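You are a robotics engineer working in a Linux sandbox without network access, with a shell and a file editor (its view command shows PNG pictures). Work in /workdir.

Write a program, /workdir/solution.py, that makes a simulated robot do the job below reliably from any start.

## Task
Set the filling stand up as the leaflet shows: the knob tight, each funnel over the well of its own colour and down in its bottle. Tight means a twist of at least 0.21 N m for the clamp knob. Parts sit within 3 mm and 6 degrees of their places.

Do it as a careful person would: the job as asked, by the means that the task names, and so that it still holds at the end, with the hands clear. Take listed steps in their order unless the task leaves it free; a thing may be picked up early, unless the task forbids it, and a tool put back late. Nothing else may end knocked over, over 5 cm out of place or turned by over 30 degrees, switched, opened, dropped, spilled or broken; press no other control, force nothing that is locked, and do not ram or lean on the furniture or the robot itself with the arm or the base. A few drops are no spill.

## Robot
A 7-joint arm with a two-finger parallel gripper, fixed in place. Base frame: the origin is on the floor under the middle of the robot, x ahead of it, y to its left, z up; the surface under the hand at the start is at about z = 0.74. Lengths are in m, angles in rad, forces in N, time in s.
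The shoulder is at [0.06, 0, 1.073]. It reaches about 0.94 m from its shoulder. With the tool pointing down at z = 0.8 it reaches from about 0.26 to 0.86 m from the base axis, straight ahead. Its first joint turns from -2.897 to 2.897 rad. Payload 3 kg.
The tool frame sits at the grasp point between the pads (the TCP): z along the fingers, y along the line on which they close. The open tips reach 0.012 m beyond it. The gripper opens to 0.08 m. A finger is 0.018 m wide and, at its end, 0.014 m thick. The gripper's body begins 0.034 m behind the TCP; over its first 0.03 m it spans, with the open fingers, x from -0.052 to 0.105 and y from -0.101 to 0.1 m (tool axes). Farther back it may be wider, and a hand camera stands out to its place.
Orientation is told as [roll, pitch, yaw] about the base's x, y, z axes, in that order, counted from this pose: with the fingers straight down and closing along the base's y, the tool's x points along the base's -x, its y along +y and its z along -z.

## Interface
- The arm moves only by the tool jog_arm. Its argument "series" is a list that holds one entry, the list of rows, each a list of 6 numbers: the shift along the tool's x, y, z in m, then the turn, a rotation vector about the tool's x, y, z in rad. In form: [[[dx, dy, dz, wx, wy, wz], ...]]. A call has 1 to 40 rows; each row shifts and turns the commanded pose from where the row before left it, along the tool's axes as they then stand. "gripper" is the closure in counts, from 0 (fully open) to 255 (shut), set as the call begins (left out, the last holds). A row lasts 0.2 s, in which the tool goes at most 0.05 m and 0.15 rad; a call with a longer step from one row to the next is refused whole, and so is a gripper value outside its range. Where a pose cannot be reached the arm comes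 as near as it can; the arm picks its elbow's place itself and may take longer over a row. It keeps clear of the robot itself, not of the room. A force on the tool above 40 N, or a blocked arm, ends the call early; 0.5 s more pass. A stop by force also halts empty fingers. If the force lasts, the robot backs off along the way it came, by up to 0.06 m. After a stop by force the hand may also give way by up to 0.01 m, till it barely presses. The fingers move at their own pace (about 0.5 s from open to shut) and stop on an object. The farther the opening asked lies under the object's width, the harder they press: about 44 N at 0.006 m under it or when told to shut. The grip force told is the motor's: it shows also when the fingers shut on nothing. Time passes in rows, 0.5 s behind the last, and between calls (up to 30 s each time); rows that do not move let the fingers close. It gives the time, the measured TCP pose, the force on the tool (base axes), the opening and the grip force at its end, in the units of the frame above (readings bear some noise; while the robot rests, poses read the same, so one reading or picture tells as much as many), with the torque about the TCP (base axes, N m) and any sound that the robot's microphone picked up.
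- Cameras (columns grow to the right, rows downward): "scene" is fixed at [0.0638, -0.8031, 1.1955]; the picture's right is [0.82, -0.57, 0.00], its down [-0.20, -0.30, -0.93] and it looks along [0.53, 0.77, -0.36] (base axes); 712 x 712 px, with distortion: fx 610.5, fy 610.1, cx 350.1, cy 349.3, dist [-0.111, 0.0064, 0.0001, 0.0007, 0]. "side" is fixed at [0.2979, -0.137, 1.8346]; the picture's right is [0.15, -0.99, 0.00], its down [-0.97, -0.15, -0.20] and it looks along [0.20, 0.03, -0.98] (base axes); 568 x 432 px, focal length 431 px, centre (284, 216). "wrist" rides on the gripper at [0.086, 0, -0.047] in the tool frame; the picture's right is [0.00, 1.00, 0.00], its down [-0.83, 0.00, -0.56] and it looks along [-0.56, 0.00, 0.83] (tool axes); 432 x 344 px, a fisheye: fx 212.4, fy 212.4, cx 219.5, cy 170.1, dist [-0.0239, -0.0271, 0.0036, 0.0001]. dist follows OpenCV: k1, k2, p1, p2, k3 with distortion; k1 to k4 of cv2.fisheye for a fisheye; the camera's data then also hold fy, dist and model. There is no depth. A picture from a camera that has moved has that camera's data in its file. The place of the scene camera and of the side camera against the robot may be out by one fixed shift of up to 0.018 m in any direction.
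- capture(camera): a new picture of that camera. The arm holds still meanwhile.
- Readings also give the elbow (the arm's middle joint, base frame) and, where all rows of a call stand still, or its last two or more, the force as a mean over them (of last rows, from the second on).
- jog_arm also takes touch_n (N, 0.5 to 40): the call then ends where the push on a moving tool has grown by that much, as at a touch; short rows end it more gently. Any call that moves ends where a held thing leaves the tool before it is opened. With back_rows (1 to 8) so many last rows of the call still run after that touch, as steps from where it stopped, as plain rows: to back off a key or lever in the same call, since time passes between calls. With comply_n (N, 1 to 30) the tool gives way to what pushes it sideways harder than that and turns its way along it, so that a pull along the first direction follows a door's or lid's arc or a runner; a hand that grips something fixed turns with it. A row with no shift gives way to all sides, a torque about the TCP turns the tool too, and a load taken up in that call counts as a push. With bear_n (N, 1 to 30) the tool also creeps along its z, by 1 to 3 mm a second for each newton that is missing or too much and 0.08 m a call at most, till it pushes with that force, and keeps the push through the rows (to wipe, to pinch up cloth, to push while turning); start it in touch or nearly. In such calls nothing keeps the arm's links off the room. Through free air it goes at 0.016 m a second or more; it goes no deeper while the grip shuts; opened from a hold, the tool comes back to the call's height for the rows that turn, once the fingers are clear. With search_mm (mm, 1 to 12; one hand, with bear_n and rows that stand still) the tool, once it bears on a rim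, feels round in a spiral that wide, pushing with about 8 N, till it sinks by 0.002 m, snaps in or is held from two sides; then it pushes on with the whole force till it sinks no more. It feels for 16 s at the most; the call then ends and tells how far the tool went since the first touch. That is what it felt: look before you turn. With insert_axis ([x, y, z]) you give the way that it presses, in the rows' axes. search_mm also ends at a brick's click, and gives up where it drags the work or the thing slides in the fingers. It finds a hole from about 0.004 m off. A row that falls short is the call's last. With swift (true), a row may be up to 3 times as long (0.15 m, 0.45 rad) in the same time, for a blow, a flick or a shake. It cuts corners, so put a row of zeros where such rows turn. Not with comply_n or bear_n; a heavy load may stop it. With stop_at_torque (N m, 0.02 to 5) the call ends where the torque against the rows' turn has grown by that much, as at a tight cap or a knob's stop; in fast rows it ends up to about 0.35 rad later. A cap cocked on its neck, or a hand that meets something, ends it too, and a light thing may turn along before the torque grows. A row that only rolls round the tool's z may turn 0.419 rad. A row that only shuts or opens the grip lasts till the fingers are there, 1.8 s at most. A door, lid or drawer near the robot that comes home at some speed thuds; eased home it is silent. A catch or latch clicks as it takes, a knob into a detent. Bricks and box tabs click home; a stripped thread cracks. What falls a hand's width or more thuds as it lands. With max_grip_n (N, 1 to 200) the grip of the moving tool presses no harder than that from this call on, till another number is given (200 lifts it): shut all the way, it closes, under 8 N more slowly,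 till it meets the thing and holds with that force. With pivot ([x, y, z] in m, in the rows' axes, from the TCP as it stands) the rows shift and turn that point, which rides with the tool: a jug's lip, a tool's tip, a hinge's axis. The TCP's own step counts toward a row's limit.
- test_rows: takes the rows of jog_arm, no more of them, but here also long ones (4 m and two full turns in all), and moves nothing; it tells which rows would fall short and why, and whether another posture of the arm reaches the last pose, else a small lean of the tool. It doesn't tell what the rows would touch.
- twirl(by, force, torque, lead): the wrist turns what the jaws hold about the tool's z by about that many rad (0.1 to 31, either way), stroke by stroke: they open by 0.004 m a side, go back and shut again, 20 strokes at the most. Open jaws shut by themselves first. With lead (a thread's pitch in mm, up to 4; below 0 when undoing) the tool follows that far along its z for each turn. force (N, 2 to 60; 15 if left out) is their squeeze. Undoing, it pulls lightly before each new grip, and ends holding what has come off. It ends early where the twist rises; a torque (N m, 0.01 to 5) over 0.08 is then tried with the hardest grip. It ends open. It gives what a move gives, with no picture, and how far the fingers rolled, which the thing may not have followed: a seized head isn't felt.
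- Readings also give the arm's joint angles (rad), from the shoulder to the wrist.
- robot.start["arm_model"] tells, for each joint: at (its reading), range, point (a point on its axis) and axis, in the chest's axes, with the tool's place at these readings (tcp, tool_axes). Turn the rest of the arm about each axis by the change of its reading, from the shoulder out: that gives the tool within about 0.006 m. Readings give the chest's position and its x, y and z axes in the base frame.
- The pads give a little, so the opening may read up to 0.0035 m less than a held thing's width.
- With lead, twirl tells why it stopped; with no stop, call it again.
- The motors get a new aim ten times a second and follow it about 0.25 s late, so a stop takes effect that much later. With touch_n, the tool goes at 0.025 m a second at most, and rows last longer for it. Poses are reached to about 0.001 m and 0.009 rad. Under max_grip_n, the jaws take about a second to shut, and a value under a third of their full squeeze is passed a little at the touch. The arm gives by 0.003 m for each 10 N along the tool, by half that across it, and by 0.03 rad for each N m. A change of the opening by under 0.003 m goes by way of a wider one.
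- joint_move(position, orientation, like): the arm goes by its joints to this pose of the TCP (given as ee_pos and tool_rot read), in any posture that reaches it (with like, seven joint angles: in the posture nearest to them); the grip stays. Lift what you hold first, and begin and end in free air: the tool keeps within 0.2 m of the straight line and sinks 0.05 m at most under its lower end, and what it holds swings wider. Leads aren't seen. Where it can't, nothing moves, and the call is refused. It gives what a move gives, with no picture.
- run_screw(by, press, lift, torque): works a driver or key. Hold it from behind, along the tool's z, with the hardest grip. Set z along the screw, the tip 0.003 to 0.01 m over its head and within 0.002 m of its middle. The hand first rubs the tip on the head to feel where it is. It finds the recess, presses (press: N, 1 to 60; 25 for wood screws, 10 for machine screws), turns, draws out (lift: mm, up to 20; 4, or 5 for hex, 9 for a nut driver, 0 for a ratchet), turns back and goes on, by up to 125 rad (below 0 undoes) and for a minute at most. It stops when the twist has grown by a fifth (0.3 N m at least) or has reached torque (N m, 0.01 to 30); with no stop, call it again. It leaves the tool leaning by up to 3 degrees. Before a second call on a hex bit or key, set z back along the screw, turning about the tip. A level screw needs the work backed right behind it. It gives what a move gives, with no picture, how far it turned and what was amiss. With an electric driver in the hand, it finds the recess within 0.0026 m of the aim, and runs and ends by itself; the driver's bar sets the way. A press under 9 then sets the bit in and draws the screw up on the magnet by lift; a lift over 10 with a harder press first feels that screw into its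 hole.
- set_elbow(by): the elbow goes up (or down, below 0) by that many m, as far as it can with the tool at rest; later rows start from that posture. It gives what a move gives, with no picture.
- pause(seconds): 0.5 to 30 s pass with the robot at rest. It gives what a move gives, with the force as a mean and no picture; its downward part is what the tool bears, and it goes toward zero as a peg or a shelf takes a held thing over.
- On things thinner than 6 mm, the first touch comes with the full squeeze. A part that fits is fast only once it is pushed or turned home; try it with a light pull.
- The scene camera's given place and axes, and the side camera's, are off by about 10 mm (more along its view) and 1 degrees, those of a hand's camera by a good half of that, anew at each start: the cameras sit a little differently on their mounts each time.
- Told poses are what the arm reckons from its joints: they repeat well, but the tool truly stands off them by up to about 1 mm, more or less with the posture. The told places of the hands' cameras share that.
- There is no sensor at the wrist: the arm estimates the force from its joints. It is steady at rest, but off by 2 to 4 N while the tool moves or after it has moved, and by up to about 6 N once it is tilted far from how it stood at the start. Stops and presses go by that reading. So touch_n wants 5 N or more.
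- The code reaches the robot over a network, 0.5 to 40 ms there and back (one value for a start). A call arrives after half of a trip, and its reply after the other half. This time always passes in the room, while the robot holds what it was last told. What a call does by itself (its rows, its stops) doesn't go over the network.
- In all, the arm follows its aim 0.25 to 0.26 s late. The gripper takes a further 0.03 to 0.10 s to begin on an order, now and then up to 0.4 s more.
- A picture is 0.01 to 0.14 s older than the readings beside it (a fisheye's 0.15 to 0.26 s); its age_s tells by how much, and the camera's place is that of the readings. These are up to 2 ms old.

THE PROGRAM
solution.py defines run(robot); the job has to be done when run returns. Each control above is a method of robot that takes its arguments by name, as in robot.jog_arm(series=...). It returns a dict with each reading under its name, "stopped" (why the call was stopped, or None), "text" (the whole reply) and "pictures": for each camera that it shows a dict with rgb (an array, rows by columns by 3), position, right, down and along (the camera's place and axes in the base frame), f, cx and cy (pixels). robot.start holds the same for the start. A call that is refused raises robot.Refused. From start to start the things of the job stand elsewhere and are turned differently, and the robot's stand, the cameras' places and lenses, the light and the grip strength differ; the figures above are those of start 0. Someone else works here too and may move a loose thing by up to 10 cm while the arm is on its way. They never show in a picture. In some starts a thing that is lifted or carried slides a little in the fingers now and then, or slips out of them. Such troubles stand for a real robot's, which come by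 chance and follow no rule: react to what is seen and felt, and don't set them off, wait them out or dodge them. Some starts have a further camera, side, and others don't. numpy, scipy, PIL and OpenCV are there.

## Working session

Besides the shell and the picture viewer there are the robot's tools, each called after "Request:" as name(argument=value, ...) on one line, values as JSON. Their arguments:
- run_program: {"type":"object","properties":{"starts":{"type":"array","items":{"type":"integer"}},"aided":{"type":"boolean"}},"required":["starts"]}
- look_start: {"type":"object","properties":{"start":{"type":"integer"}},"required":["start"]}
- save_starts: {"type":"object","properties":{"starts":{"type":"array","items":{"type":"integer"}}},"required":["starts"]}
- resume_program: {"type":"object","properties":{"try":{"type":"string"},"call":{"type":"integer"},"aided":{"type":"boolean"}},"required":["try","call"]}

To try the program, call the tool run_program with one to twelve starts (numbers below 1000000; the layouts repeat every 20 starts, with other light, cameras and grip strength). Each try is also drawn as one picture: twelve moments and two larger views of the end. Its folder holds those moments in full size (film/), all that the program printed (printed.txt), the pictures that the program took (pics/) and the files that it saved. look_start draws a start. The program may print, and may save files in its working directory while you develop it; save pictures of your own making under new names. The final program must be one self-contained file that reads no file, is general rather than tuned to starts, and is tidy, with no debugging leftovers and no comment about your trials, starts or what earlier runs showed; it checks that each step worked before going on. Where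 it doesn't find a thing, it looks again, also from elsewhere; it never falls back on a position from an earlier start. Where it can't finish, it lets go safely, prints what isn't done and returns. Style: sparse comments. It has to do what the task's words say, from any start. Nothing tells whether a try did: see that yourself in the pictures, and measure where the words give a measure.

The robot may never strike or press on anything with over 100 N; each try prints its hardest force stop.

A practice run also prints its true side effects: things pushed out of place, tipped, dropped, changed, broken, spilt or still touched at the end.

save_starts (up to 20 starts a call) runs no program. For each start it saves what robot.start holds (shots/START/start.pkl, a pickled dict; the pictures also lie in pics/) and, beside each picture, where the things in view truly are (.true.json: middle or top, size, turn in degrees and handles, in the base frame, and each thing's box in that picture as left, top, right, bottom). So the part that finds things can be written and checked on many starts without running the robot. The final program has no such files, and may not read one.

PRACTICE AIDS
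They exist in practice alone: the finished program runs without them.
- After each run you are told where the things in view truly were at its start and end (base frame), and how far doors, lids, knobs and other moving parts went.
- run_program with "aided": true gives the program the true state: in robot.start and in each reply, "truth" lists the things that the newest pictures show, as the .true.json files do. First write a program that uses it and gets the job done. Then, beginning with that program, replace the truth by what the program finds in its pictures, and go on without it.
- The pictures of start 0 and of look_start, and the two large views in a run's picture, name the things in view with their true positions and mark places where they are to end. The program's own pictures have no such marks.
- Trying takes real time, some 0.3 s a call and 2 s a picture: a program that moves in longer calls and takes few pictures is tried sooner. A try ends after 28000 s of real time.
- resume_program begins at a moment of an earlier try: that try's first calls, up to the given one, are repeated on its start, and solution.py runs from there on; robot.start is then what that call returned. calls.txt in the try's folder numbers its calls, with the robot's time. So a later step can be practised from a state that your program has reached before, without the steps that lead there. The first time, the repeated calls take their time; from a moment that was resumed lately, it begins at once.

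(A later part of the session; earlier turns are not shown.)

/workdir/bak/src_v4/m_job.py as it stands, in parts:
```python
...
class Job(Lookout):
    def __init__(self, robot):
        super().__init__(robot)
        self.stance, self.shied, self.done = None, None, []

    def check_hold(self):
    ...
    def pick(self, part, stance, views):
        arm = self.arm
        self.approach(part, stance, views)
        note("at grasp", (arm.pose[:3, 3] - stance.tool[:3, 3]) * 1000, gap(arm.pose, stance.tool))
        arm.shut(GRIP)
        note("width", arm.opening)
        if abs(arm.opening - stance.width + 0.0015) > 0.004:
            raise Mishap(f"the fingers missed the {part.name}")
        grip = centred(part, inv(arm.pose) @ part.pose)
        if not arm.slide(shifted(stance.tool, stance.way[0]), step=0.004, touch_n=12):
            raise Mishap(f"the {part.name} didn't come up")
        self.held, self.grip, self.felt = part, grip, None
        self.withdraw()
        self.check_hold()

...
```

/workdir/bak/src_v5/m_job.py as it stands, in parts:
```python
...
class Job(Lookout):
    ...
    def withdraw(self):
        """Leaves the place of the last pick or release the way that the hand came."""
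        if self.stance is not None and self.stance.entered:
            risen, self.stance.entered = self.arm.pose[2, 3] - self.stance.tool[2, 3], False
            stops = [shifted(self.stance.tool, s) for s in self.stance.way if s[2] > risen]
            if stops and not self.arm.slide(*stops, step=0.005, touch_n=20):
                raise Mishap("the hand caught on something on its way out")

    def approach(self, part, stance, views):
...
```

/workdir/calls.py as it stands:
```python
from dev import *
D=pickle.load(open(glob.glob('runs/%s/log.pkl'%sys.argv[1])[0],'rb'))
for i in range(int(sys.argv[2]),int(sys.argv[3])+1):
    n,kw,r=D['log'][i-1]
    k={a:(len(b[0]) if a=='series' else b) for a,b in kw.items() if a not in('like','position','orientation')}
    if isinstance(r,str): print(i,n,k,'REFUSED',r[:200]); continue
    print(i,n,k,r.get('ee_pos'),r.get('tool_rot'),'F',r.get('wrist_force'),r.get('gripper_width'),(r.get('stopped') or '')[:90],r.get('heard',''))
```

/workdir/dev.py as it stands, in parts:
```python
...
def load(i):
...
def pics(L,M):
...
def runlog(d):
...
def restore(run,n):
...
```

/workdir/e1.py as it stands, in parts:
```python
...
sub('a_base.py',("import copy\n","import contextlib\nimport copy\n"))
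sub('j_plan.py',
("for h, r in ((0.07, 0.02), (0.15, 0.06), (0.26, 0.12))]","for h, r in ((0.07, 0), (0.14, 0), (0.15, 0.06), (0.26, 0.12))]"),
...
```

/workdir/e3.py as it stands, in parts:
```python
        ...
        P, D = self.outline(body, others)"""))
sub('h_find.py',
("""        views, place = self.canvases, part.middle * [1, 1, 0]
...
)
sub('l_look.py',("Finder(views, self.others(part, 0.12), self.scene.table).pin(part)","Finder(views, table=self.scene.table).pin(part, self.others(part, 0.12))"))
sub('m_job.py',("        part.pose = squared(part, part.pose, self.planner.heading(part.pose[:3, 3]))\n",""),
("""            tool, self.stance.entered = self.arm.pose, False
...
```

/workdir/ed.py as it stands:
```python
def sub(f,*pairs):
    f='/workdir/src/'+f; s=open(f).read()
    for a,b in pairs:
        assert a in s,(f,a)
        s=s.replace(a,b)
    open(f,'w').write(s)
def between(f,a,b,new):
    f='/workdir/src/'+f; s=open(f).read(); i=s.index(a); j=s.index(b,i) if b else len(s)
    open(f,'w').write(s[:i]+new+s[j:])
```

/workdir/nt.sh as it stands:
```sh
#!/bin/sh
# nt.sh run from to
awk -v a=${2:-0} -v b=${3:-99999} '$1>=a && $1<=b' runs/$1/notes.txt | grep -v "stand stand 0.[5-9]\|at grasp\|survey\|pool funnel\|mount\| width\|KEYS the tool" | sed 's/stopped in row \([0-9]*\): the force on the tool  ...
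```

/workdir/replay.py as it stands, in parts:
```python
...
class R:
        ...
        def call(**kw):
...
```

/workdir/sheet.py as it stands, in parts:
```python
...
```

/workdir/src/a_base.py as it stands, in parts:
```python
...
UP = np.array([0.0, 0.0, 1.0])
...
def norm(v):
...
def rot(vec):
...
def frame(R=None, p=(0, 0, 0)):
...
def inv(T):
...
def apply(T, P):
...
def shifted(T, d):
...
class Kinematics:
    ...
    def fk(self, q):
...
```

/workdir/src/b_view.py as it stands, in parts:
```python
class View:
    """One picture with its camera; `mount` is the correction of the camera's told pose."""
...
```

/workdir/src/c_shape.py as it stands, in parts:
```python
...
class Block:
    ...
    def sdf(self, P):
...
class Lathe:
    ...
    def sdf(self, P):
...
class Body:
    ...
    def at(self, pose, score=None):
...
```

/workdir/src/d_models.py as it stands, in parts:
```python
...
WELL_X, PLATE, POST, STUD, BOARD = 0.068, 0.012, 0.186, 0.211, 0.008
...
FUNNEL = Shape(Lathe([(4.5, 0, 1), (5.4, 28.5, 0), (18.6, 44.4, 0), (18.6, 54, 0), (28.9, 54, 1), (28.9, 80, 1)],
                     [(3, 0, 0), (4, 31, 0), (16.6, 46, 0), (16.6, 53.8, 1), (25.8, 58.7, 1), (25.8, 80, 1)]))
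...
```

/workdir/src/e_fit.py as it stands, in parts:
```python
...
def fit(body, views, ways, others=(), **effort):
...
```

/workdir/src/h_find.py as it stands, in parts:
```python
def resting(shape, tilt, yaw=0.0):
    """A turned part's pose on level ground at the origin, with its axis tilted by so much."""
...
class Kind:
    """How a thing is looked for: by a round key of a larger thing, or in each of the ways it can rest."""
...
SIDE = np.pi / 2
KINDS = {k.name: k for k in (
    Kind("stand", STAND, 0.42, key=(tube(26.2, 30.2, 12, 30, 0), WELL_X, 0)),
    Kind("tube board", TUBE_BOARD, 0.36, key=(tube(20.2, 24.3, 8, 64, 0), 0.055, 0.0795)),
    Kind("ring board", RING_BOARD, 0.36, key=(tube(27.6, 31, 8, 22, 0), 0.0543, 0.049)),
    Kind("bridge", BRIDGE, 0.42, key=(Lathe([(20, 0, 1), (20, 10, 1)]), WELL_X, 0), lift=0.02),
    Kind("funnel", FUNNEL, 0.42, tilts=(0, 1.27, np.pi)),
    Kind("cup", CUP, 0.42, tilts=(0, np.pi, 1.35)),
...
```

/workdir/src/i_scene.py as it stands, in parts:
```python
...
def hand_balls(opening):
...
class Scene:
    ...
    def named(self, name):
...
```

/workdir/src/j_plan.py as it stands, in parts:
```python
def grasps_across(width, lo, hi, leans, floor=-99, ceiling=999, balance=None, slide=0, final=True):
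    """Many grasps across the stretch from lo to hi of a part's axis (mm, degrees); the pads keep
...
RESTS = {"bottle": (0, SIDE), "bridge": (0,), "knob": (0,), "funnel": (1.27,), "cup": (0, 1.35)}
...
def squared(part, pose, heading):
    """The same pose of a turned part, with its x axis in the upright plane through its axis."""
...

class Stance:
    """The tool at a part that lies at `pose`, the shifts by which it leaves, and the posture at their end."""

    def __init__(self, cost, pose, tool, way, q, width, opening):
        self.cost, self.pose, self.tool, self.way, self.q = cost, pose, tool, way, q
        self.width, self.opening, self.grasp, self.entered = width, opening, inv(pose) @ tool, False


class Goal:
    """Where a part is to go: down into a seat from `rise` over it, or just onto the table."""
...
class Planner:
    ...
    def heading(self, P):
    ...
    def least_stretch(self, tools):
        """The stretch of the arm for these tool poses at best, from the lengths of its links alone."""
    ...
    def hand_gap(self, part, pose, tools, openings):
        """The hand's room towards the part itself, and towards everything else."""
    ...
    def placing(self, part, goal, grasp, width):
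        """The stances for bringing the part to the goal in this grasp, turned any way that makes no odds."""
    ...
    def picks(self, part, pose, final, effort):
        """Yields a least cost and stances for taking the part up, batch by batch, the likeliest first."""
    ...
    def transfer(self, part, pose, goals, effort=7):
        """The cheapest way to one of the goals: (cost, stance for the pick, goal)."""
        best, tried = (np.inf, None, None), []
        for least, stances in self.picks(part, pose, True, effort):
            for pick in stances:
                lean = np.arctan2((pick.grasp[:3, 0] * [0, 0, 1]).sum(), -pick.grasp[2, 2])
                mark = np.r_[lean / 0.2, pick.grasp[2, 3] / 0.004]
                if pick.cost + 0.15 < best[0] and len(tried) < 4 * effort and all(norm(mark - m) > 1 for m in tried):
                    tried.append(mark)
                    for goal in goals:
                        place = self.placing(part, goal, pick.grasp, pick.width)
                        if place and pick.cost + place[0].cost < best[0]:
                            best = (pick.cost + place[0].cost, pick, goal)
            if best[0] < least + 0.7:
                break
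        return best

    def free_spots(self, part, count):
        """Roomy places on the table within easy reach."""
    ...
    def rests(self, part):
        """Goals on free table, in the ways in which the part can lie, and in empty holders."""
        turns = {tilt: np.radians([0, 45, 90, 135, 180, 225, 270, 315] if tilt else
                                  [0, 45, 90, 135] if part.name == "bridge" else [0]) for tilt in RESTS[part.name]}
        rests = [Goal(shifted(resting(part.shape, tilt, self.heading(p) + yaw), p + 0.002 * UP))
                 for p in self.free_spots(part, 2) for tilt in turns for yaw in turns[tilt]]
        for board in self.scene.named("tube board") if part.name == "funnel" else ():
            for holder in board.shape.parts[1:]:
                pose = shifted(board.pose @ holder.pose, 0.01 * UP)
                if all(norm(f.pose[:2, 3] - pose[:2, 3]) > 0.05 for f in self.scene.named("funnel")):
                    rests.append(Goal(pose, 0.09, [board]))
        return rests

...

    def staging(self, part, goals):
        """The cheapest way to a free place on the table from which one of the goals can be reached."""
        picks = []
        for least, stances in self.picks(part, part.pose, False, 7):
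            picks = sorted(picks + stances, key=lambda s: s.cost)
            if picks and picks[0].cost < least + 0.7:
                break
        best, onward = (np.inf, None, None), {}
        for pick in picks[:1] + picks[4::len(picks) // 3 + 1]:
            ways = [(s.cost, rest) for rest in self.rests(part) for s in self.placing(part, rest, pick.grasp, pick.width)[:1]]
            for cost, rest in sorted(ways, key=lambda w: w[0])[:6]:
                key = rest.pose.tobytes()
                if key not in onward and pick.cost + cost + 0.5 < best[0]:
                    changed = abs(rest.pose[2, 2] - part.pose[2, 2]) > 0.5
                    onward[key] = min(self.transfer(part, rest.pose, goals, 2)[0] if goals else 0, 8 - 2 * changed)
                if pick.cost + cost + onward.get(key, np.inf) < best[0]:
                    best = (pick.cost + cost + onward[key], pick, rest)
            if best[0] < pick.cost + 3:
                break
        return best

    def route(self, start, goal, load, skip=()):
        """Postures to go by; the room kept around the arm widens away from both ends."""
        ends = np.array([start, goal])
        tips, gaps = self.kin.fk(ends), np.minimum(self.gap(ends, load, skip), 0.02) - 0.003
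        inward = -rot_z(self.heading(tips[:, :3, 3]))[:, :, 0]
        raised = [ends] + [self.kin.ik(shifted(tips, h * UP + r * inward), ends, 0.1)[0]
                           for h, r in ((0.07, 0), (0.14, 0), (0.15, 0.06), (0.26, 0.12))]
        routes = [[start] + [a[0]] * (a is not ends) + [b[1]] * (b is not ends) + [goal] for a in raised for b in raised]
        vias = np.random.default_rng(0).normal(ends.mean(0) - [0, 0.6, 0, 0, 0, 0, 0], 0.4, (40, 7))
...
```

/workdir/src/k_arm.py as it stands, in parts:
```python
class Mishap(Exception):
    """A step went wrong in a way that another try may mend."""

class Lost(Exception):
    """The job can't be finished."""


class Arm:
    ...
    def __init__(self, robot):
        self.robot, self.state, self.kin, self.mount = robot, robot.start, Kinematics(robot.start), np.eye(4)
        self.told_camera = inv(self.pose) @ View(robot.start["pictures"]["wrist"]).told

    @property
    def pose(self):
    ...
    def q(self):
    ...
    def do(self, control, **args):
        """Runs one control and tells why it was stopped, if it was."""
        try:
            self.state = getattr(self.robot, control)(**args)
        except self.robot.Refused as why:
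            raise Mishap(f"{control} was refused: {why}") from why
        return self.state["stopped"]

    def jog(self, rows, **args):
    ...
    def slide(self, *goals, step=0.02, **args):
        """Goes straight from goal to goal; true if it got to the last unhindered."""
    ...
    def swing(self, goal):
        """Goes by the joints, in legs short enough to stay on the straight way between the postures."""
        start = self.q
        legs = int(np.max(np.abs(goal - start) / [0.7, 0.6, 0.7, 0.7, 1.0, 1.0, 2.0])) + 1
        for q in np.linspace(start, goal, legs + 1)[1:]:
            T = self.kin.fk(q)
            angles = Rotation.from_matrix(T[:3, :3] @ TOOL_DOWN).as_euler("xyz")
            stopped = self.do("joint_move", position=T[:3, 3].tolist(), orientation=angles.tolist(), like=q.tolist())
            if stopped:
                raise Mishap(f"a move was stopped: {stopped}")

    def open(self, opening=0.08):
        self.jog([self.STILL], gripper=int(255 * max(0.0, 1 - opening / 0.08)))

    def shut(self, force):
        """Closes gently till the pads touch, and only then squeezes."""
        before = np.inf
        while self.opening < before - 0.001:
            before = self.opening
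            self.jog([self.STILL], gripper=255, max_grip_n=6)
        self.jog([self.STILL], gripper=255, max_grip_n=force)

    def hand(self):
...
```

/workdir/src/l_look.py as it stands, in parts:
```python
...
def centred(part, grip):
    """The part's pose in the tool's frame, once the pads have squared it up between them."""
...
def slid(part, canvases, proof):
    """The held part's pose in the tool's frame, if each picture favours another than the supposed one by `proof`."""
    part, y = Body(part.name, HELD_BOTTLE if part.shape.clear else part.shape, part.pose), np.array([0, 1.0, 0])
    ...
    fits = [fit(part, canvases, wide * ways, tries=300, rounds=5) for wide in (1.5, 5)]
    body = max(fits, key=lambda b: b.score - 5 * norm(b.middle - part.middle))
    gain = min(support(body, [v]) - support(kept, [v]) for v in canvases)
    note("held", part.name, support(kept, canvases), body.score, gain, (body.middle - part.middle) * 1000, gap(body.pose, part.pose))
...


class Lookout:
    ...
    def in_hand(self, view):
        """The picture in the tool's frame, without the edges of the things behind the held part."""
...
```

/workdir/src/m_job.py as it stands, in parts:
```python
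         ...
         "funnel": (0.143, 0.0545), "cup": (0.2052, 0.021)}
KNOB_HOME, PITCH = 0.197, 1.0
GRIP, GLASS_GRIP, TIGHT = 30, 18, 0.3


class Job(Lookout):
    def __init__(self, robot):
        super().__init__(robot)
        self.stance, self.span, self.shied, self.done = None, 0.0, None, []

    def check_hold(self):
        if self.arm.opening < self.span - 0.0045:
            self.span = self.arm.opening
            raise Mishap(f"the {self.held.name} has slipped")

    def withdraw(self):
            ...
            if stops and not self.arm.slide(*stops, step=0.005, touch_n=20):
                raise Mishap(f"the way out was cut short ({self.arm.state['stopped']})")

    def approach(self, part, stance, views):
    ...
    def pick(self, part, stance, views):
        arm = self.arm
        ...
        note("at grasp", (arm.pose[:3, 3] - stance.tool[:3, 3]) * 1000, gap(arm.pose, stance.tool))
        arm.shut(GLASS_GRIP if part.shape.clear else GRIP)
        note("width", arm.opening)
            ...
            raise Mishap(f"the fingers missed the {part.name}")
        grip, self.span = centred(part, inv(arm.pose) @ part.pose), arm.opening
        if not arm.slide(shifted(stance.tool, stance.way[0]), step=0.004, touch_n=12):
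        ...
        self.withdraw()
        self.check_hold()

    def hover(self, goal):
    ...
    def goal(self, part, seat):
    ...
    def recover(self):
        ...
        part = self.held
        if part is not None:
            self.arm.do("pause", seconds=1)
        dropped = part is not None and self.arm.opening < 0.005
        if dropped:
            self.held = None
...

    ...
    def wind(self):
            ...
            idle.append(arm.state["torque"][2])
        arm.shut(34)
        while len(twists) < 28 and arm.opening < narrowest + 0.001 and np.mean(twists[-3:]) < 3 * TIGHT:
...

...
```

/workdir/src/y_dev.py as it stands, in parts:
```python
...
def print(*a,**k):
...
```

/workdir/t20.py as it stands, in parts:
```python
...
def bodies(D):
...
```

View /workdir/v/a.png

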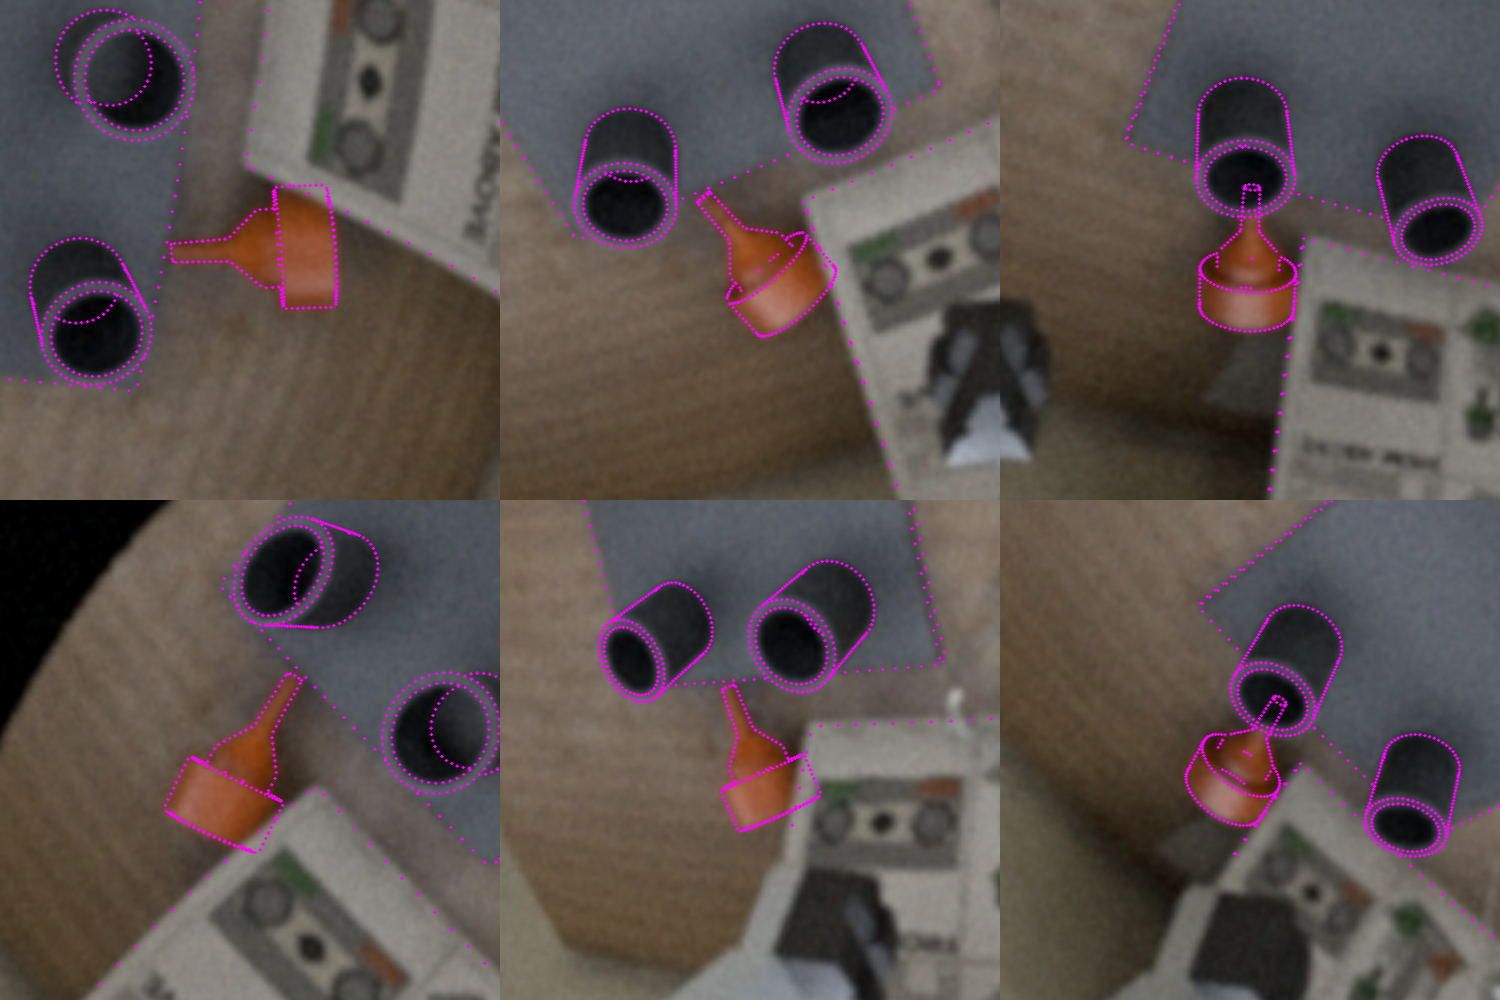

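```bash
cd /workdir && export OMP_NUM_THREADS=1 OPENBLAS_NUM_THREADS=1; cat > t50.py <<'E'
from dev import *
job=restore('023_start39',511); P=job.planner
part=Body('funnel',FUNNEL,np.load('/tmp/f39.npy'),0.5,-0.2); part.pose[:3,3]+=[0.002,0,-0.003]; job.scene.bodies.append(part)
print(job.arm.kin.lo,job.arm.kin.hi)
for name,G in dict(ring=grasps_across(58,54,80,(0,150)),band=grasps_across(37.2,44,54,(40,150),ceiling=54.5),stem=grasps_across(11,2,28,(40,150),ceiling=30)).items():
    g,w,fl,_=G; tools=squared(part,part.pose,0)@g
    ls=P.least_stretch(tools); k=np.flatnonzero(np.isfinite(ls)&(tools[:,2,2]<0))
    print(name,len(g),'reachable',len(k))
    for spare in (0.004,0.009):
        own,room=P.hand_gap(part,part.pose,tools[k],w[k]+spare); o=np.argsort(-np.minimum(own+0.002,room))[:5]
        for j in o:
            T=tools[k[j]]; H=hand_balls(w[k[j]]+spare); Q=apply(T,H[:,:3])
            print('  ',spare,'own %.1f room %.1f flaw %.2f stretch %.2f lean %.0f'%(own[j]*1000,room[j]*1000,fl[k[j]],ls[k[j]],np.degrees(np.arccos(-T[2,2]))),'y',T[:3,1],g[k[j]][:3,3]*1000,[(b.name,round((b.sdf(Q)-H[:,3]).min()*1000,1)) for b in job.scene.bodies if b.name in('leaflet','prop','tube board')],round((Q[:,2]-H[:,3]).min()*1000-740,1))
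E
python3 t50.py
```

```text
[-2.8623 -1.7279 -2.8623  0.1047 -2.8623 -0.576  -3.6477] [2.8623 1.7279 2.8623 3.0369 2.8623 3.1241 2.0769]
ring 14823 reachable 0
band 1054 reachable 0
stem 6269 reachable 614
   0.004 own 2.9 room -16.0 flaw 0.80 stretch 0.29 lean 40 y [ 0.8676 -0.4863  0.1037] [ 3.7084 -0.4061 -2.9476] [('leaflet', np.float64(37.2)), ('prop', np.float64(37.1)), ('tube board', np.float64(-16.0))] -9.9
   0.004 own 2.6 room -16.8 flaw 0.18 stretch 0.31 lean 44 y [ 0.8552 -0.4963  0.1492] [ 3.955  -0.6276  7.7344] [('leaflet', np.float64(28.6)), ('prop', np.float64(28.3)), ('tube board', np.float64(-16.8))] -7.2
   0.004 own 2.5 room -17.0 flaw 0.12 stretch 0.42 lean 35 y [ 0.768  -0.5281  0.3623] [ 2.746  -1.1296 14.1589] [('leaflet', np.float64(5.5)), ('prop', np.float64(26.0)), ('tube board', np.float64(-17.0))] -10.0
   0.004 own 2.9 room -17.4 flaw 0.75 stretch 0.65 lean 25 y [-0.817   0.5158 -0.258 ] [ 7.3226 -2.0607  0.8642] [('leaflet', np.float64(36.4)), ('prop', np.float64(36.3)), ('tube board', np.float64(-17.4))] -7.6
   0.004 own 2.8 room -18.2 flaw 0.62 stretch 0.15 lean 64 y [ 0.856  -0.4958  0.1466] [ 6.93   -1.0797  3.182 ] [('leaflet', np.float64(33.5)), ('prop', np.float64(33.0)), ('tube board', np.float64(-18.2))] -12.4
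   0.009 own 5.3 room -16.0 flaw 0.80 stretch 0.29 lean 40 y [ 0.8676 -0.4863  0.1037] [ 3.7084 -0.4061 -2.9476] [('leaflet', np.float64(36.1)), ('prop', np.float64(35.9)), ('tube board', np.float64(-16.0))] -10.2
   0.009 own 5.0 room -16.8 flaw 0.18 stretch 0.31 lean 44 y [ 0.8552 -0.4963  0.1492] [ 3.955  -0.6276  7.7344] [('leaflet', np.float64(27.0)), ('prop', np.float64(26.8)), ('tube board', np.float64(-16.8))] -7.6
   0.009 own 4.9 room -17.0 flaw 0.12 stretch 0.42 lean 35 y [ 0.768  -0.5281  0.3623] [ 2.746  -1.1296 14.1589] [('leaflet', np.float64(5.5)), ('prop', np.float64(24.1)), ('tube board', np.float64(-17.0))] -10.9
   0.009 own 5.3 room -17.4 flaw 0.75 stretch 0.65 lean 25 y [-0.817   0.5158 -0.258 ] [ 7.3226 -2.0607  0.8642] [('leaflet', np.float64(35.2)), ('prop', np.float64(35.0)), ('tube board', np.float64(-17.4))] -8.3
   0.009 own 5.2 room -18.2 flaw 0.62 stretch 0.15 lean 64 y [ 0.856  -0.4958  0.1466] [ 6.93   -1.0797  3.182 ] [('leaflet', np.float64(32.2)), ('prop', np.float64(31.7)), ('tube board', np.float64(-18.2))] -12.4
```

```bash
cd /workdir && export OMP_NUM_THREADS=1 OPENBLAS_NUM_THREADS=1; ./nt.sh 023_start42 115 200; python3 calls.py 023_start42 128 150;  ./nt.sh 023_start46 165 290; python3 calls.py 023_start46 184 200; cat > t45.py <<'E'
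from dev import *
D=runlog(sys.argv[1])
for i in range(int(sys.argv[2])-1,int(sys.argv[3])):
    n,kw,r=D['log'][i]
    print(i+1,n,np.array(kw.get('position',[])),np.array(kw.get('like',[])),np.array(r.get('joint angles',[])) if isinstance(r,dict) else r)
E
python3 t45.py 023_start42 132 142
```

```text
119 confirm bottle 0.28 at[0.451 0.775 0.824] t0.0; (1.5mm 0.7deg)
119 plan 0.5809 0.063 25.88 [0.02 0.03 150.46]
123 approach bottle 0.25 at[0.45 0.775 0.824] t0.0; 0.1723 0.4295 (0.2mm 0.0deg)
126 approach bottle 0.22 at[0.451 0.775 0.824] t0.0; 0.145 0.5061 (0.2mm 0.0deg)
134 held bottle 0.287 0.3628 0.0758 [3.36 0.26 -1.89] (3.6mm 0.3deg)
136 PRINT Trying again: joint_move was refused: it found no way there; nothing moved
141 held bottle 0.3296 0.3438 0.01419 [1.45 -0.07 -1.79] (2.4mm 0.2deg)
143 put down bottle 0.28 at[0.133 0.544 0.816] t0.0; touch 20
155 confirm bottle 0.38 at[0.132 0.543 0.818] t0.0; (2.4mm 0.0deg)
155 plan 0.01575 0.063 0 [0.0 0.0 141.5]
159 approach bottle 0.40 at[0.132 0.543 0.819] t0.0; 0.488 0.9691 (0.5mm 0.0deg)
162 approach bottle 0.38 at[0.132 0.543 0.819] t0.0; 0.309 0.9937 (0.3mm 0.0deg)
170 held bottle 0.3564 0.4285 0.07204 [2.5 0.24 0.15] (1.4mm 0.9deg)
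177 held bottle 0.2532 0.3052 0.05199 [0.05 -0.44 -2.28] (2.8mm 1.1deg)
180 held bottle 0.1694 0.2572 0.0878 [-1.27 -1.13 3.3] (4.6mm 1.3deg)
184 held bottle 0.1802 0.2442 0.04646 [0.13 -0.53 1.9] (2.0mm 0.5deg)
185 over bottle 0.38 at[0.632 0.517 0.856] t0.2; [-0.22 0.22 27.46]
186 down 0.003057 [-0.3 1.3 0.8] touch 16
198 confirm bottle 0.21 at[0.632 0.517 0.833] t0.0; (4.6mm 0.0deg)
198 sits bottle [-0.03 1.55 4.59] 3.415e-06
128 jog_arm {'series': 1, 'gripper': 255, 'max_grip_n': 6} [0.4511, 0.7751, 0.8973] [-0.002, 0.455, -2.105] F [-0.4, 0.4, 0.2] 0.0252  
129 jog_arm {'series': 1, 'gripper': 255, 'max_grip_n': 6} [0.4511, 0.7751, 0.8973] [-0.002, 0.455, -2.105] F [-0.5, 0.4, 0.2] 0.0252  
130 jog_arm {'series': 1, 'gripper': 255, 'max_grip_n': 18} [0.4511, 0.7751, 0.8973] [-0.002, 0.455, -2.105] F [-0.5, 0.4, 0.1] 0.0245  
131 jog_arm {'series': 6, 'touch_n': 12} [0.4502, 0.7754, 0.9173] [0.0, 0.455, -2.105] F [-0.3, 1.0, -1.9] 0.0245  
132 jog_arm {'series': 17, 'touch_n': 20} [0.4409, 0.7588, 0.9951] [0.0, 0.449, -2.105] F [-1.9, 0.2, -1.2] 0.0245  
133 pause {'seconds': 0.5} [0.441, 0.7589, 0.9951] [0.0, 0.45, -2.105] F [-2.5, 0.3, -0.8] 0.0245  
134 capture {'camera': 'wrist'} None None F None None  
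135 joint_move {} [0.4403, 0.7583, 1.1342] [0.0, 0.448, -2.105] F [-0.1, 1.4, -1.5] 0.0245  
136 joint_move {} REFUSED it found no way there; nothing moved
137 joint_move {} [0.3355, 0.7448, 1.1019] [0.009, 0.452, -1.969] F [0.6, 0.6, -1.0] 0.0245  
138 joint_move {} [0.2261, 0.6646, 1.0532] [0.007, 0.452, -1.838] F [-1.9, -0.2, -0.3] 0.0245  
139 joint_move {} [0.1303, 0.5266, 0.9902] [0.002, 0.455, -1.712] F [1.2, 1.0, 0.3] 0.0245  
140 pause {'seconds': 0.5} [0.1307, 0.5269, 0.99] [0.002, 0.455, -1.714] F [0.9, 0.6, -0.2] 0.0245  
141 capture {'camera': 'wrist'} None None F None None  
142 jog_arm {'series': 4, 'touch_n': 9} [0.1325, 0.5452, 0.9126] [0.002, 0.455, -1.714] F [-1.0, -1.1, 0.9] 0.0245  
143 jog_arm {'series': 27, 'touch_n': 6} [0.133, 0.5448, 0.8893] [0.0, 0.455, -1.714] F [-1.2, 0.9, 0.4] 0.0245 stopped in row 20: the force on the tool changed by as much as was asked; the commanded po 
144 jog_arm {'series': 1, 'gripper': 102} [0.133, 0.5447, 0.8893] [0.002, 0.455, -1.714] F [-1.4, 0.3, -0.3] 0.0475  
145 jog_arm {'series': 22, 'touch_n': 20} [0.1309, 0.5271, 0.9875] [0.002, 0.455, -1.714] F [-2.5, 0.8, -0.4] 0.0475  
146 joint_move {} [0.1295, 0.5281, 0.9478] [0.0, 0.349, -1.705] F [-2.0, -0.1, 1.0] 0.0475  
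147 pause {'seconds': 0.5} [0.1294, 0.5281, 0.948] [0.0, 0.351, -1.705] F [-1.6, 0.0, 0.5] 0.0475  
148 capture {'camera': 'wrist'} None None F None None  
149 joint_move {} [0.1566, 0.497, 0.9377] [-0.353, 0.0, 3.005] F [-1.3, 0.4, -0.1] 0.0475  
150 pause {'seconds': 0.5} [0.1565, 0.4971, 0.9379] [-0.353, 0.002, 3.007] F [-1.0, 0.3, 0.1] 0.0475  
172 confirm bridge 0.83 at[0.583 0.07 0.765] t0.0; (0.6mm 0.0deg)
172 plan 1.341e-08 0.069 0 [0.0 0.0 5.0]
176 approach bridge 0.85 at[0.583 0.071 0.765] t0.0; 0.8644 0.9923 (0.2mm 0.0deg)
179 approach bridge 0.84 at[0.583 0.071 0.765] t0.0; 0.8357 0.9973 (0.2mm 0.0deg)
187 held bridge 0.6153 0.7847 0.1694 [0.22 0.86 0.12] (0.9mm 0.2deg)
191 held bridge 0.3941 0.5137 -0.004138 [0.23 0.87 0.11] (0.9mm 0.2deg)
193 PRINT Trying again: the bridge has slipped
208 confirm bridge -0.02 at[0.521 -0.205 0.745] t0.0; (1.4mm 0.5deg)
226 pool bridge 0.29 at[0.565 -0.067 0.765] t0.0; bridge 0.07 at[0.422 -0.208 0.765] t0.0; bridge 0.04 at[0.366 -0.219 0.765] t0.0;
226 find again bridge 0.22
271 find again bridge inf bridge 0.78 at[0.576 0.068 0.766] t0.0;
283 confirm bridge 0.84 at[0.577 0.068 0.765] t0.0; (0.9mm 0.1deg)
283 plan 2.305e-08 0.069 1.207e-06 [0.0 0.0 5.0]
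287 approach bridge 0.85 at[0.577 0.068 0.765] t0.0; 0.862 0.9923 (0.1mm 0.0deg)
290 approach bridge 0.85 at[0.577 0.068 0.765] t0.0; 0.8181 0.9973 (0.2mm 0.0deg)
184 jog_arm {'series': 6, 'touch_n': 12} [0.5828, 0.0712, 0.785] [0.002, 0.009, 1.569] F [-1.8, 0.9, -2.4] 0.0519  
185 jog_arm {'series': 17, 'touch_n': 20} [0.5831, 0.071, 0.8646] [-0.004, -0.004, 1.569] F [-1.0, 0.6, -2.8] 0.0519  
186 pause {'seconds': 0.5} [0.5832, 0.071, 0.8646] [-0.004, -0.004, 1.569] F [-2.2, 0.4, -2.1] 0.0519  
187 capture {'camera': 'wrist'} None None F None None  
188 jog_arm {'series': 2, 'touch_n': 9} [0.5833, 0.0702, 0.8908] [-0.004, -0.004, 1.569] F [-1.6, 0.4, -0.8] 0.0524  
189 pause {'seconds': 0.5} [0.5833, 0.0703, 0.89] [-0.004, -0.004, 1.569] F [-2.2, 1.0, 0.2] 0.0  
190 capture {'camera': 'wrist'} None None F None None  
191 jog_arm {'series': 2, 'touch_n': 9} [0.5833, 0.0703, 0.8899] [-0.004, -0.004, 1.569] F [-2.0, 1.4, 0.5] 0.0 stopped in row 1: the held thing left the tool; the commanded pose is now the measured one 
192 joint_move {} [0.5831, 0.0703, 1.0301] [-0.005, -0.004, 1.569] F [-2.0, 0.2, -0.4] 0.0  
193 joint_move {} [0.5218, -0.2045, 1.001] [-0.003, 0.0, 1.581] F [-0.9, 1.4, -0.3] 0.0  
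194 jog_arm {'series': 1, 'gripper': 19} [0.5212, -0.2048, 1.0008] [-0.003, 0.0, 1.581] F [-2.3, 1.5, -0.6] 0.0738  
195 jog_arm {'series': 1, 'touch_n': 20} [0.5217, -0.206, 1.0006] [-0.003, -0.002, 1.581] F [-1.7, 0.8, 0.9] 0.0738  
196 joint_move {} [0.5305, -0.2823, 0.9409] [0.002, -0.004, 1.679] F [-1.8, 1.1, 0.1] 0.0738  
197 pause {'seconds': 0.5} [0.5305, -0.2821, 0.941] [0.002, -0.002, 1.679] F [-1.3, 0.6, 0.3] 0.0738  
198 capture {'camera': 'wrist'} None None F None None  
199 joint_move {} [0.479, -0.252, 1.092] [0.0, 0.0, 1.679] F [-0.6, 0.4, -0.8] 0.0738  
200 joint_move {} [0.477, -0.2012, 1.0096] [0.04, -0.105, 0.4] F [-1.4, -0.3, 0.4] 0.0738  
132 jog_arm [] [] [ 1.138  0.866 -0.044  1.101 -0.002  0.728 -3.061]
133 pause [] [] [ 1.138  0.866 -0.044  1.101 -0.002  0.728 -3.061]
134 capture [] [] []
135 joint_move [0.4405 0.7593 1.1346] [ 1.1321  0.8579 -0.0433  0.7568  0.0005  1.08   -3.0682] [ 1.117  0.85  -0.01   0.77  -0.028  1.073 -3.06 ]
136 joint_move [0.5258 0.6843 1.0678] [ 0.9312  0.8644  0.0345  0.8525  0.1052  1.1467 -1.5823] it found no way there; nothing moved
137 joint_move [0.3358 0.7445 1.102 ] [ 1.2309  0.5469 -0.0146  1.3636 -0.0266  0.7804 -3.0773] [ 1.218  0.548  0.003  1.36  -0.044  0.782 -3.068]
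138 joint_move [0.2264 0.6645 1.0525] [ 1.3449  0.2439 -0.0193  1.9572 -0.0253  0.4878 -3.0946] [ 1.243  0.244  0.087  1.955 -0.075  0.492 -3.063]
139 joint_move [0.1308 0.5271 0.9903] [ 1.4588 -0.0592 -0.0239  2.5508 -0.0239  0.1951 -3.1118] [ 1.349 -0.061  0.089  2.552 -0.005  0.194 -3.124]
140 pause [] [] [ 1.349 -0.059  0.089  2.552 -0.005  0.194 -3.126]
141 capture [] [] []
142 jog_arm [] [] [ 1.445  0.18  -0.016  2.508 -0.058 -0.003 -3.081]
```

```bash
cd /workdir && export OMP_NUM_THREADS=1 OPENBLAS_NUM_THREADS=1; python3 - <<'E'
from ed import *
sub('k_arm.py',
('''        self.told_camera = inv(self.pose) @ View(robot.start["pictures"]["wrist"]).told
''','''        self.told_camera = inv(self.pose) @ View(robot.start["pictures"]["wrist"]).told
        self.span = None
'''),
('''        """Runs one control and tells why it was stopped, if it was."""
        try:
            self.state = getattr(self.robot, control)(**args)
        except self.robot.Refused as why:
            raise Mishap(f"{control} was refused: {why}") from why
        return self.state["stopped"]
''','''        """Runs one control and tells why it was stopped, if it was; watches over the grip meanwhile."""
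        try:
            self.state = getattr(self.robot, control)(**args)
        except self.robot.Refused as why:
            raise Refusal(f"{control} was refused: {why}") from why
        stopped = self.state["stopped"]
        if self.span and (self.opening < self.span - 0.0045 or "left the tool" in str(stopped)):
            self.span = None
            self.do("pause", seconds=1)
            self.span = self.opening
            raise Mishap("the part has slipped")
        return stopped
'''),
('''class Lost(Exception):''','''class Refusal(Mishap):
    """The robot wouldn't run a call."""


class Lost(Exception):'''),
('''            stopped = self.do("joint_move", position=T[:3, 3].tolist(), orientation=angles.tolist(), like=q.tolist())
            if stopped:
                raise Mishap(f"a move was stopped: {stopped}")
''','''            try:
                self.do("joint_move", position=T[:3, 3].tolist(), orientation=angles.tolist(), like=q.tolist())
            except Refusal:
                self.slide(*self.kin.fk(np.linspace(self.q, q, 6)[1:]))
            if self.state["stopped"]:
                raise Mishap(f"a move was stopped ({self.state['stopped']})")
'''),
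('''    def open(self, opening=0.08):
''','''    def open(self, opening=0.08):
        self.span = None
'''),
('''    def shut(self, force):
''','''    def shut(self):
'''),
('''gripper=255, max_grip_n=force)
''','''gripper=255, max_grip_n=34)
        self.span = self.opening
'''))
sub('m_job.py',
('GRIP, GLASS_GRIP, TIGHT = 30, 18, 0.3\n',''),
('KNOB_HOME, PITCH = 0.197, 1.0','KNOB_HOME, PITCH, TIGHT = 0.197, 1.0, 0.3'),
('''        self.stance, self.span, self.shied, self.done = None, 0.0, None, []

    def check_hold(self):
        if self.arm.opening < self.span - 0.0045:
            self.span = self.arm.opening
            raise Mishap(f"the {self.held.name} has slipped")
''','''        self.stance, self.shied, self.done = None, None, []
'''),
('''                raise Mishap(f"the way out was cut short ({self.arm.state['stopped']})")
''','''                raise Mishap("the hand caught on something on its way out")
'''),
('arm.shut(GLASS_GRIP if part.shape.clear else GRIP)','arm.shut()'),('arm.shut(34)','arm.shut()'),
('grip, self.span = centred(part, inv(arm.pose) @ part.pose), arm.opening','grip = centred(part, inv(arm.pose) @ part.pose)'),
('                    self.check_hold()\n',''),('            self.check_hold()\n',''),('        self.check_hold()\n',''),
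('''        if part is not None:
            self.arm.do("pause", seconds=1)
''',''))
sub('l_look.py',
('''    body = max(fits, key=lambda b: b.score - 5 * norm(b.middle - part.middle))
''','''    if max(b.score for b in fits) < KINDS[part.name].sure + 0.1:
        swung = [part.at(frame(rot(a * y)) @ part.pose) for a in (-0.8, -0.6, -0.4, -0.2, 0.2, 0.4, 0.6, 0.8)]
        fits += [fit(b, canvases, 5 * ways, tries=300, rounds=5) for b in swung]
    body = max(fits, key=lambda b: b.score - 5 * min(norm(b.middle - part.middle), 0.016))
'''))
between('j_plan.py','    def staging(','    def route(','''    def staging(self, part, goals):
        """The cheapest way to a free place on the table from which one of the goals can be reached."""
        best, tried, onward, rests = (np.inf, None, None), [], {}, self.rests(part)
        for least, stances in self.picks(part, part.pose, False, 7):
            for pick in stances:
                if pick.cost + 1.5 > best[0] or not novel(pick, tried, 0.25, 0.02):
                    continue
                ways = [(s.cost, rest) for rest in rests for s in self.placing(part, rest, pick.grasp, pick.width)[:1]]
                for cost, rest in sorted(ways, key=lambda w: w[0])[:6]:
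                    if rest not in onward and pick.cost + cost + 0.5 < best[0]:
                        changed = abs(rest.pose[2, 2] - part.pose[2, 2]) > 0.5
                        onward[rest] = min(self.transfer(part, rest.pose, goals, 2)[0], 8 - 2 * changed)
                    if pick.cost + cost + onward.get(rest, np.inf) < best[0]:
                        best = (pick.cost + cost + onward[rest], pick, rest)
            if best[0] < least + 2.5:
                break
        return best

''')
sub('j_plan.py',
('''                lean = np.arctan2((pick.grasp[:3, 0] * [0, 0, 1]).sum(), -pick.grasp[2, 2])
                mark = np.r_[lean / 0.2, pick.grasp[2, 3] / 0.004]
                if pick.cost + 0.15 < best[0] and len(tried) < 4 * effort and all(norm(mark - m) > 1 for m in tried):
                    tried.append(mark)
''','''                if pick.cost + 0.15 < best[0] and len(tried) < 4 * effort and novel(pick, tried, 0.2, 0.004):
'''),
('''class Stance:''','''def novel(stance, tried, angle, height):
    """Notes the stance's grasp among those tried, unless one of them is alike in lean and in height."""
    G = stance.grasp
    mark = np.array([np.arctan2(G[2, 0], -G[2, 2]) / angle, G[2, 3] / height])
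    if any(norm(mark - m) < 1 for m in tried):
        return False
    tried.append(mark)
    return True


class Stance:'''))
E
grep -n "check_hold\|GRIP" src/*.py; cat > t46.py <<'E'
from dev import *
import dev
dev.note=print
job=restore('023_start49',83); D=runlog('023_start49')
for k in (83,95):
    v=pics([D['V'][k]],job.arm.mount)[0]; job.arm.state=D['V'][k]['r']; job.held.pose=job.arm.pose@job.grip
    t=time.time(); slid(job.held.at(job.grip),[job.in_hand(v)],0.05); print(time.time()-t)
job=restore('023_start52',419); P=job.planner
part=[f for f in job.scene.named('funnel') if f.pose[2,2]<0][0]
seat=frame(None,(WELL_X,0,0.143)); goals=[job.goal(part,seat)]
t=time.time(); c,s,g=P.staging(part,goals); print(c,s.cost,s.grasp[:3,3],s.tool[:3,2],g.pose[:3,2:],time.time()-t)
E
python3 t46.py
```

```text
held bottle 0.03337788188217379 0.29326699896555647 0.2598891170833827 [-1.6217  0.1992 38.0445] (np.float64(0.07873403957241626), np.float64(0.5413063131166709))
0.3283262252807617
held bottle 0.054658255296124954 0.44088347037000863 0.3862252150738837 [-5.5714  1.1523 39.3038] (np.float64(0.08179066829003995), np.float64(0.5562588340664033))
0.32327842712402344Traceback (most recent call last):
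  File "/workdir/t46.py", line 11, in <module>
    t=time.time(); c,s,g=P.staging(part,goals); print(c,s.cost,s.grasp[:3,3],s.tool[:3,2],g.pose[:3,2:],time.time()-t)
                                                        ^^^^^^
AttributeError: 'NoneType' object has no attribute 'cost'
```

```bash
cd /workdir && export OMP_NUM_THREADS=1 OPENBLAS_NUM_THREADS=1; cat > t47.py <<'E'
from dev import *
job=restore('023_start52',419); P=job.planner
part=[f for f in job.scene.named('funnel') if f.pose[2,2]<0][0]
tried=[]
spot=P.free_spots(part,1)[0]
for least,st in P.picks(part,part.pose,False,7):
    print('least',least)
    for s in st:
        if novel(s,tried,0.12,0.02):
            G=s.grasp
            print('   %.2f lean %.0f h %.0f'%(s.cost,np.degrees(np.arctan2(G[2,0],-G[2,2])),G[2,3]*1000),[round(min([x.cost for yaw in (0,1.57,3.14,4.71) for x in P.placing(part,Goal(shifted(resting(FUNNEL,t,P.heading(spot)+yaw),spot+0.002*UP)),s.grasp,s.width)]+[np.inf]),1) for t in (1.27,1.57,1.75,1.95)])
E
time python3 t47.py | sed 's/np.float64//g'
```

```text
least 0.27632006576652984
   0.40 lean -144 h 57 [inf, inf, inf, (0.3)]
   0.71 lean 146 h 54 [inf, (0.7), (0.5), (0.3)]
least 0.43252859314539527
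   0.50 lean -135 h 60 [inf, inf, (0.3), (0.2)]
least 0.512266958976055
   0.71 lean -126 h 60 [inf, (0.6), (0.2), (0.1)]
least 0.7867097836181216
   0.96 lean 149 h 10 [inf, (0.7), (0.6), (0.4)]
   1.00 lean -144 h 12 [inf, inf, (0.6), (0.3)]
   1.08 lean -135 h 15 [inf, inf, (0.3), (0.2)]
   1.09 lean 135 h 15 [inf, (0.5), (0.3), (0.2)]
least 1.2186157089675325
   1.22 lean 128 h 15 [(0.8), (0.4), (0.2), (0.1)]
   1.35 lean -120 h 15 [inf, (0.3), (0.2), (0.1)]
   1.59 lean -113 h 11 [inf, (0.2), (0.1), (0.0)]
   1.73 lean -105 h 11 [inf, (0.1), (0.0), (0.0)]
   1.85 lean 142 h 14 [inf, (0.6), (0.4), (0.3)]
least 1.9056392647039377
   1.92 lean -130 h -1 [inf, inf, (0.3), (0.1)]
   2.22 lean -96 h 14 [(0.4), (0.0), (0.0), (0.1)]
   2.24 lean 118 h -2 [(0.8), (0.2), (0.1), (0.0)]
   3.33 lean -90 h 1 [inf, (0.0), (0.1), (0.2)]
real	0m12.089s
user	0m12.002s
sys	0m0.084s
```

```bash
cd /workdir && export OMP_NUM_THREADS=1 OPENBLAS_NUM_THREADS=1; python3 - <<'E'
from ed import *
sub('j_plan.py',
('''        turns = {tilt: np.radians([0, 45, 90, 135, 180, 225, 270, 315] if tilt else
                                  [0, 45, 90, 135] if part.name == "bridge" else [0]) for tilt in RESTS[part.name]}
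        rests = [Goal(shifted(resting(part.shape, tilt, self.heading(p) + yaw), p + 0.002 * UP))
                 for p in self.free_spots(part, 2) for tilt in turns for yaw in turns[tilt]]
''','''        rests = []
        for tilt in (SIDE, SIDE + 0.25) if part.pose[2, 2] < -0.5 else RESTS[part.name]:
            yaws = np.radians(np.arange(0, 360 if tilt else 180 if part.name == "bridge" else 1, 45))
            rests += [Goal(shifted(resting(part.shape, tilt, self.heading(p) + yaw), p + 0.002 * UP))
                      for p in self.free_spots(part, 2) for yaw in yaws]
'''))
sub('h_find.py',('Kind("funnel", FUNNEL, 0.42','Kind("funnel", FUNNEL, 0.35'))
E
python3 t46.py | tail -1
for r in runs/022_* runs/023_*; do n=$(grep -m1 " confirm " $r/notes.txt | cut -d' ' -f1); echo "$(basename $r) $((n-3))"; done > /tmp/list.txt
cat /tmp/list.txt | xargs -P2 -L1 python3 replay.py > /dev/null; ls runs/02[23]*/state_* | wc -l
```

```text
 [-0.2474  0.7898]] 7.790522336959839
23
```

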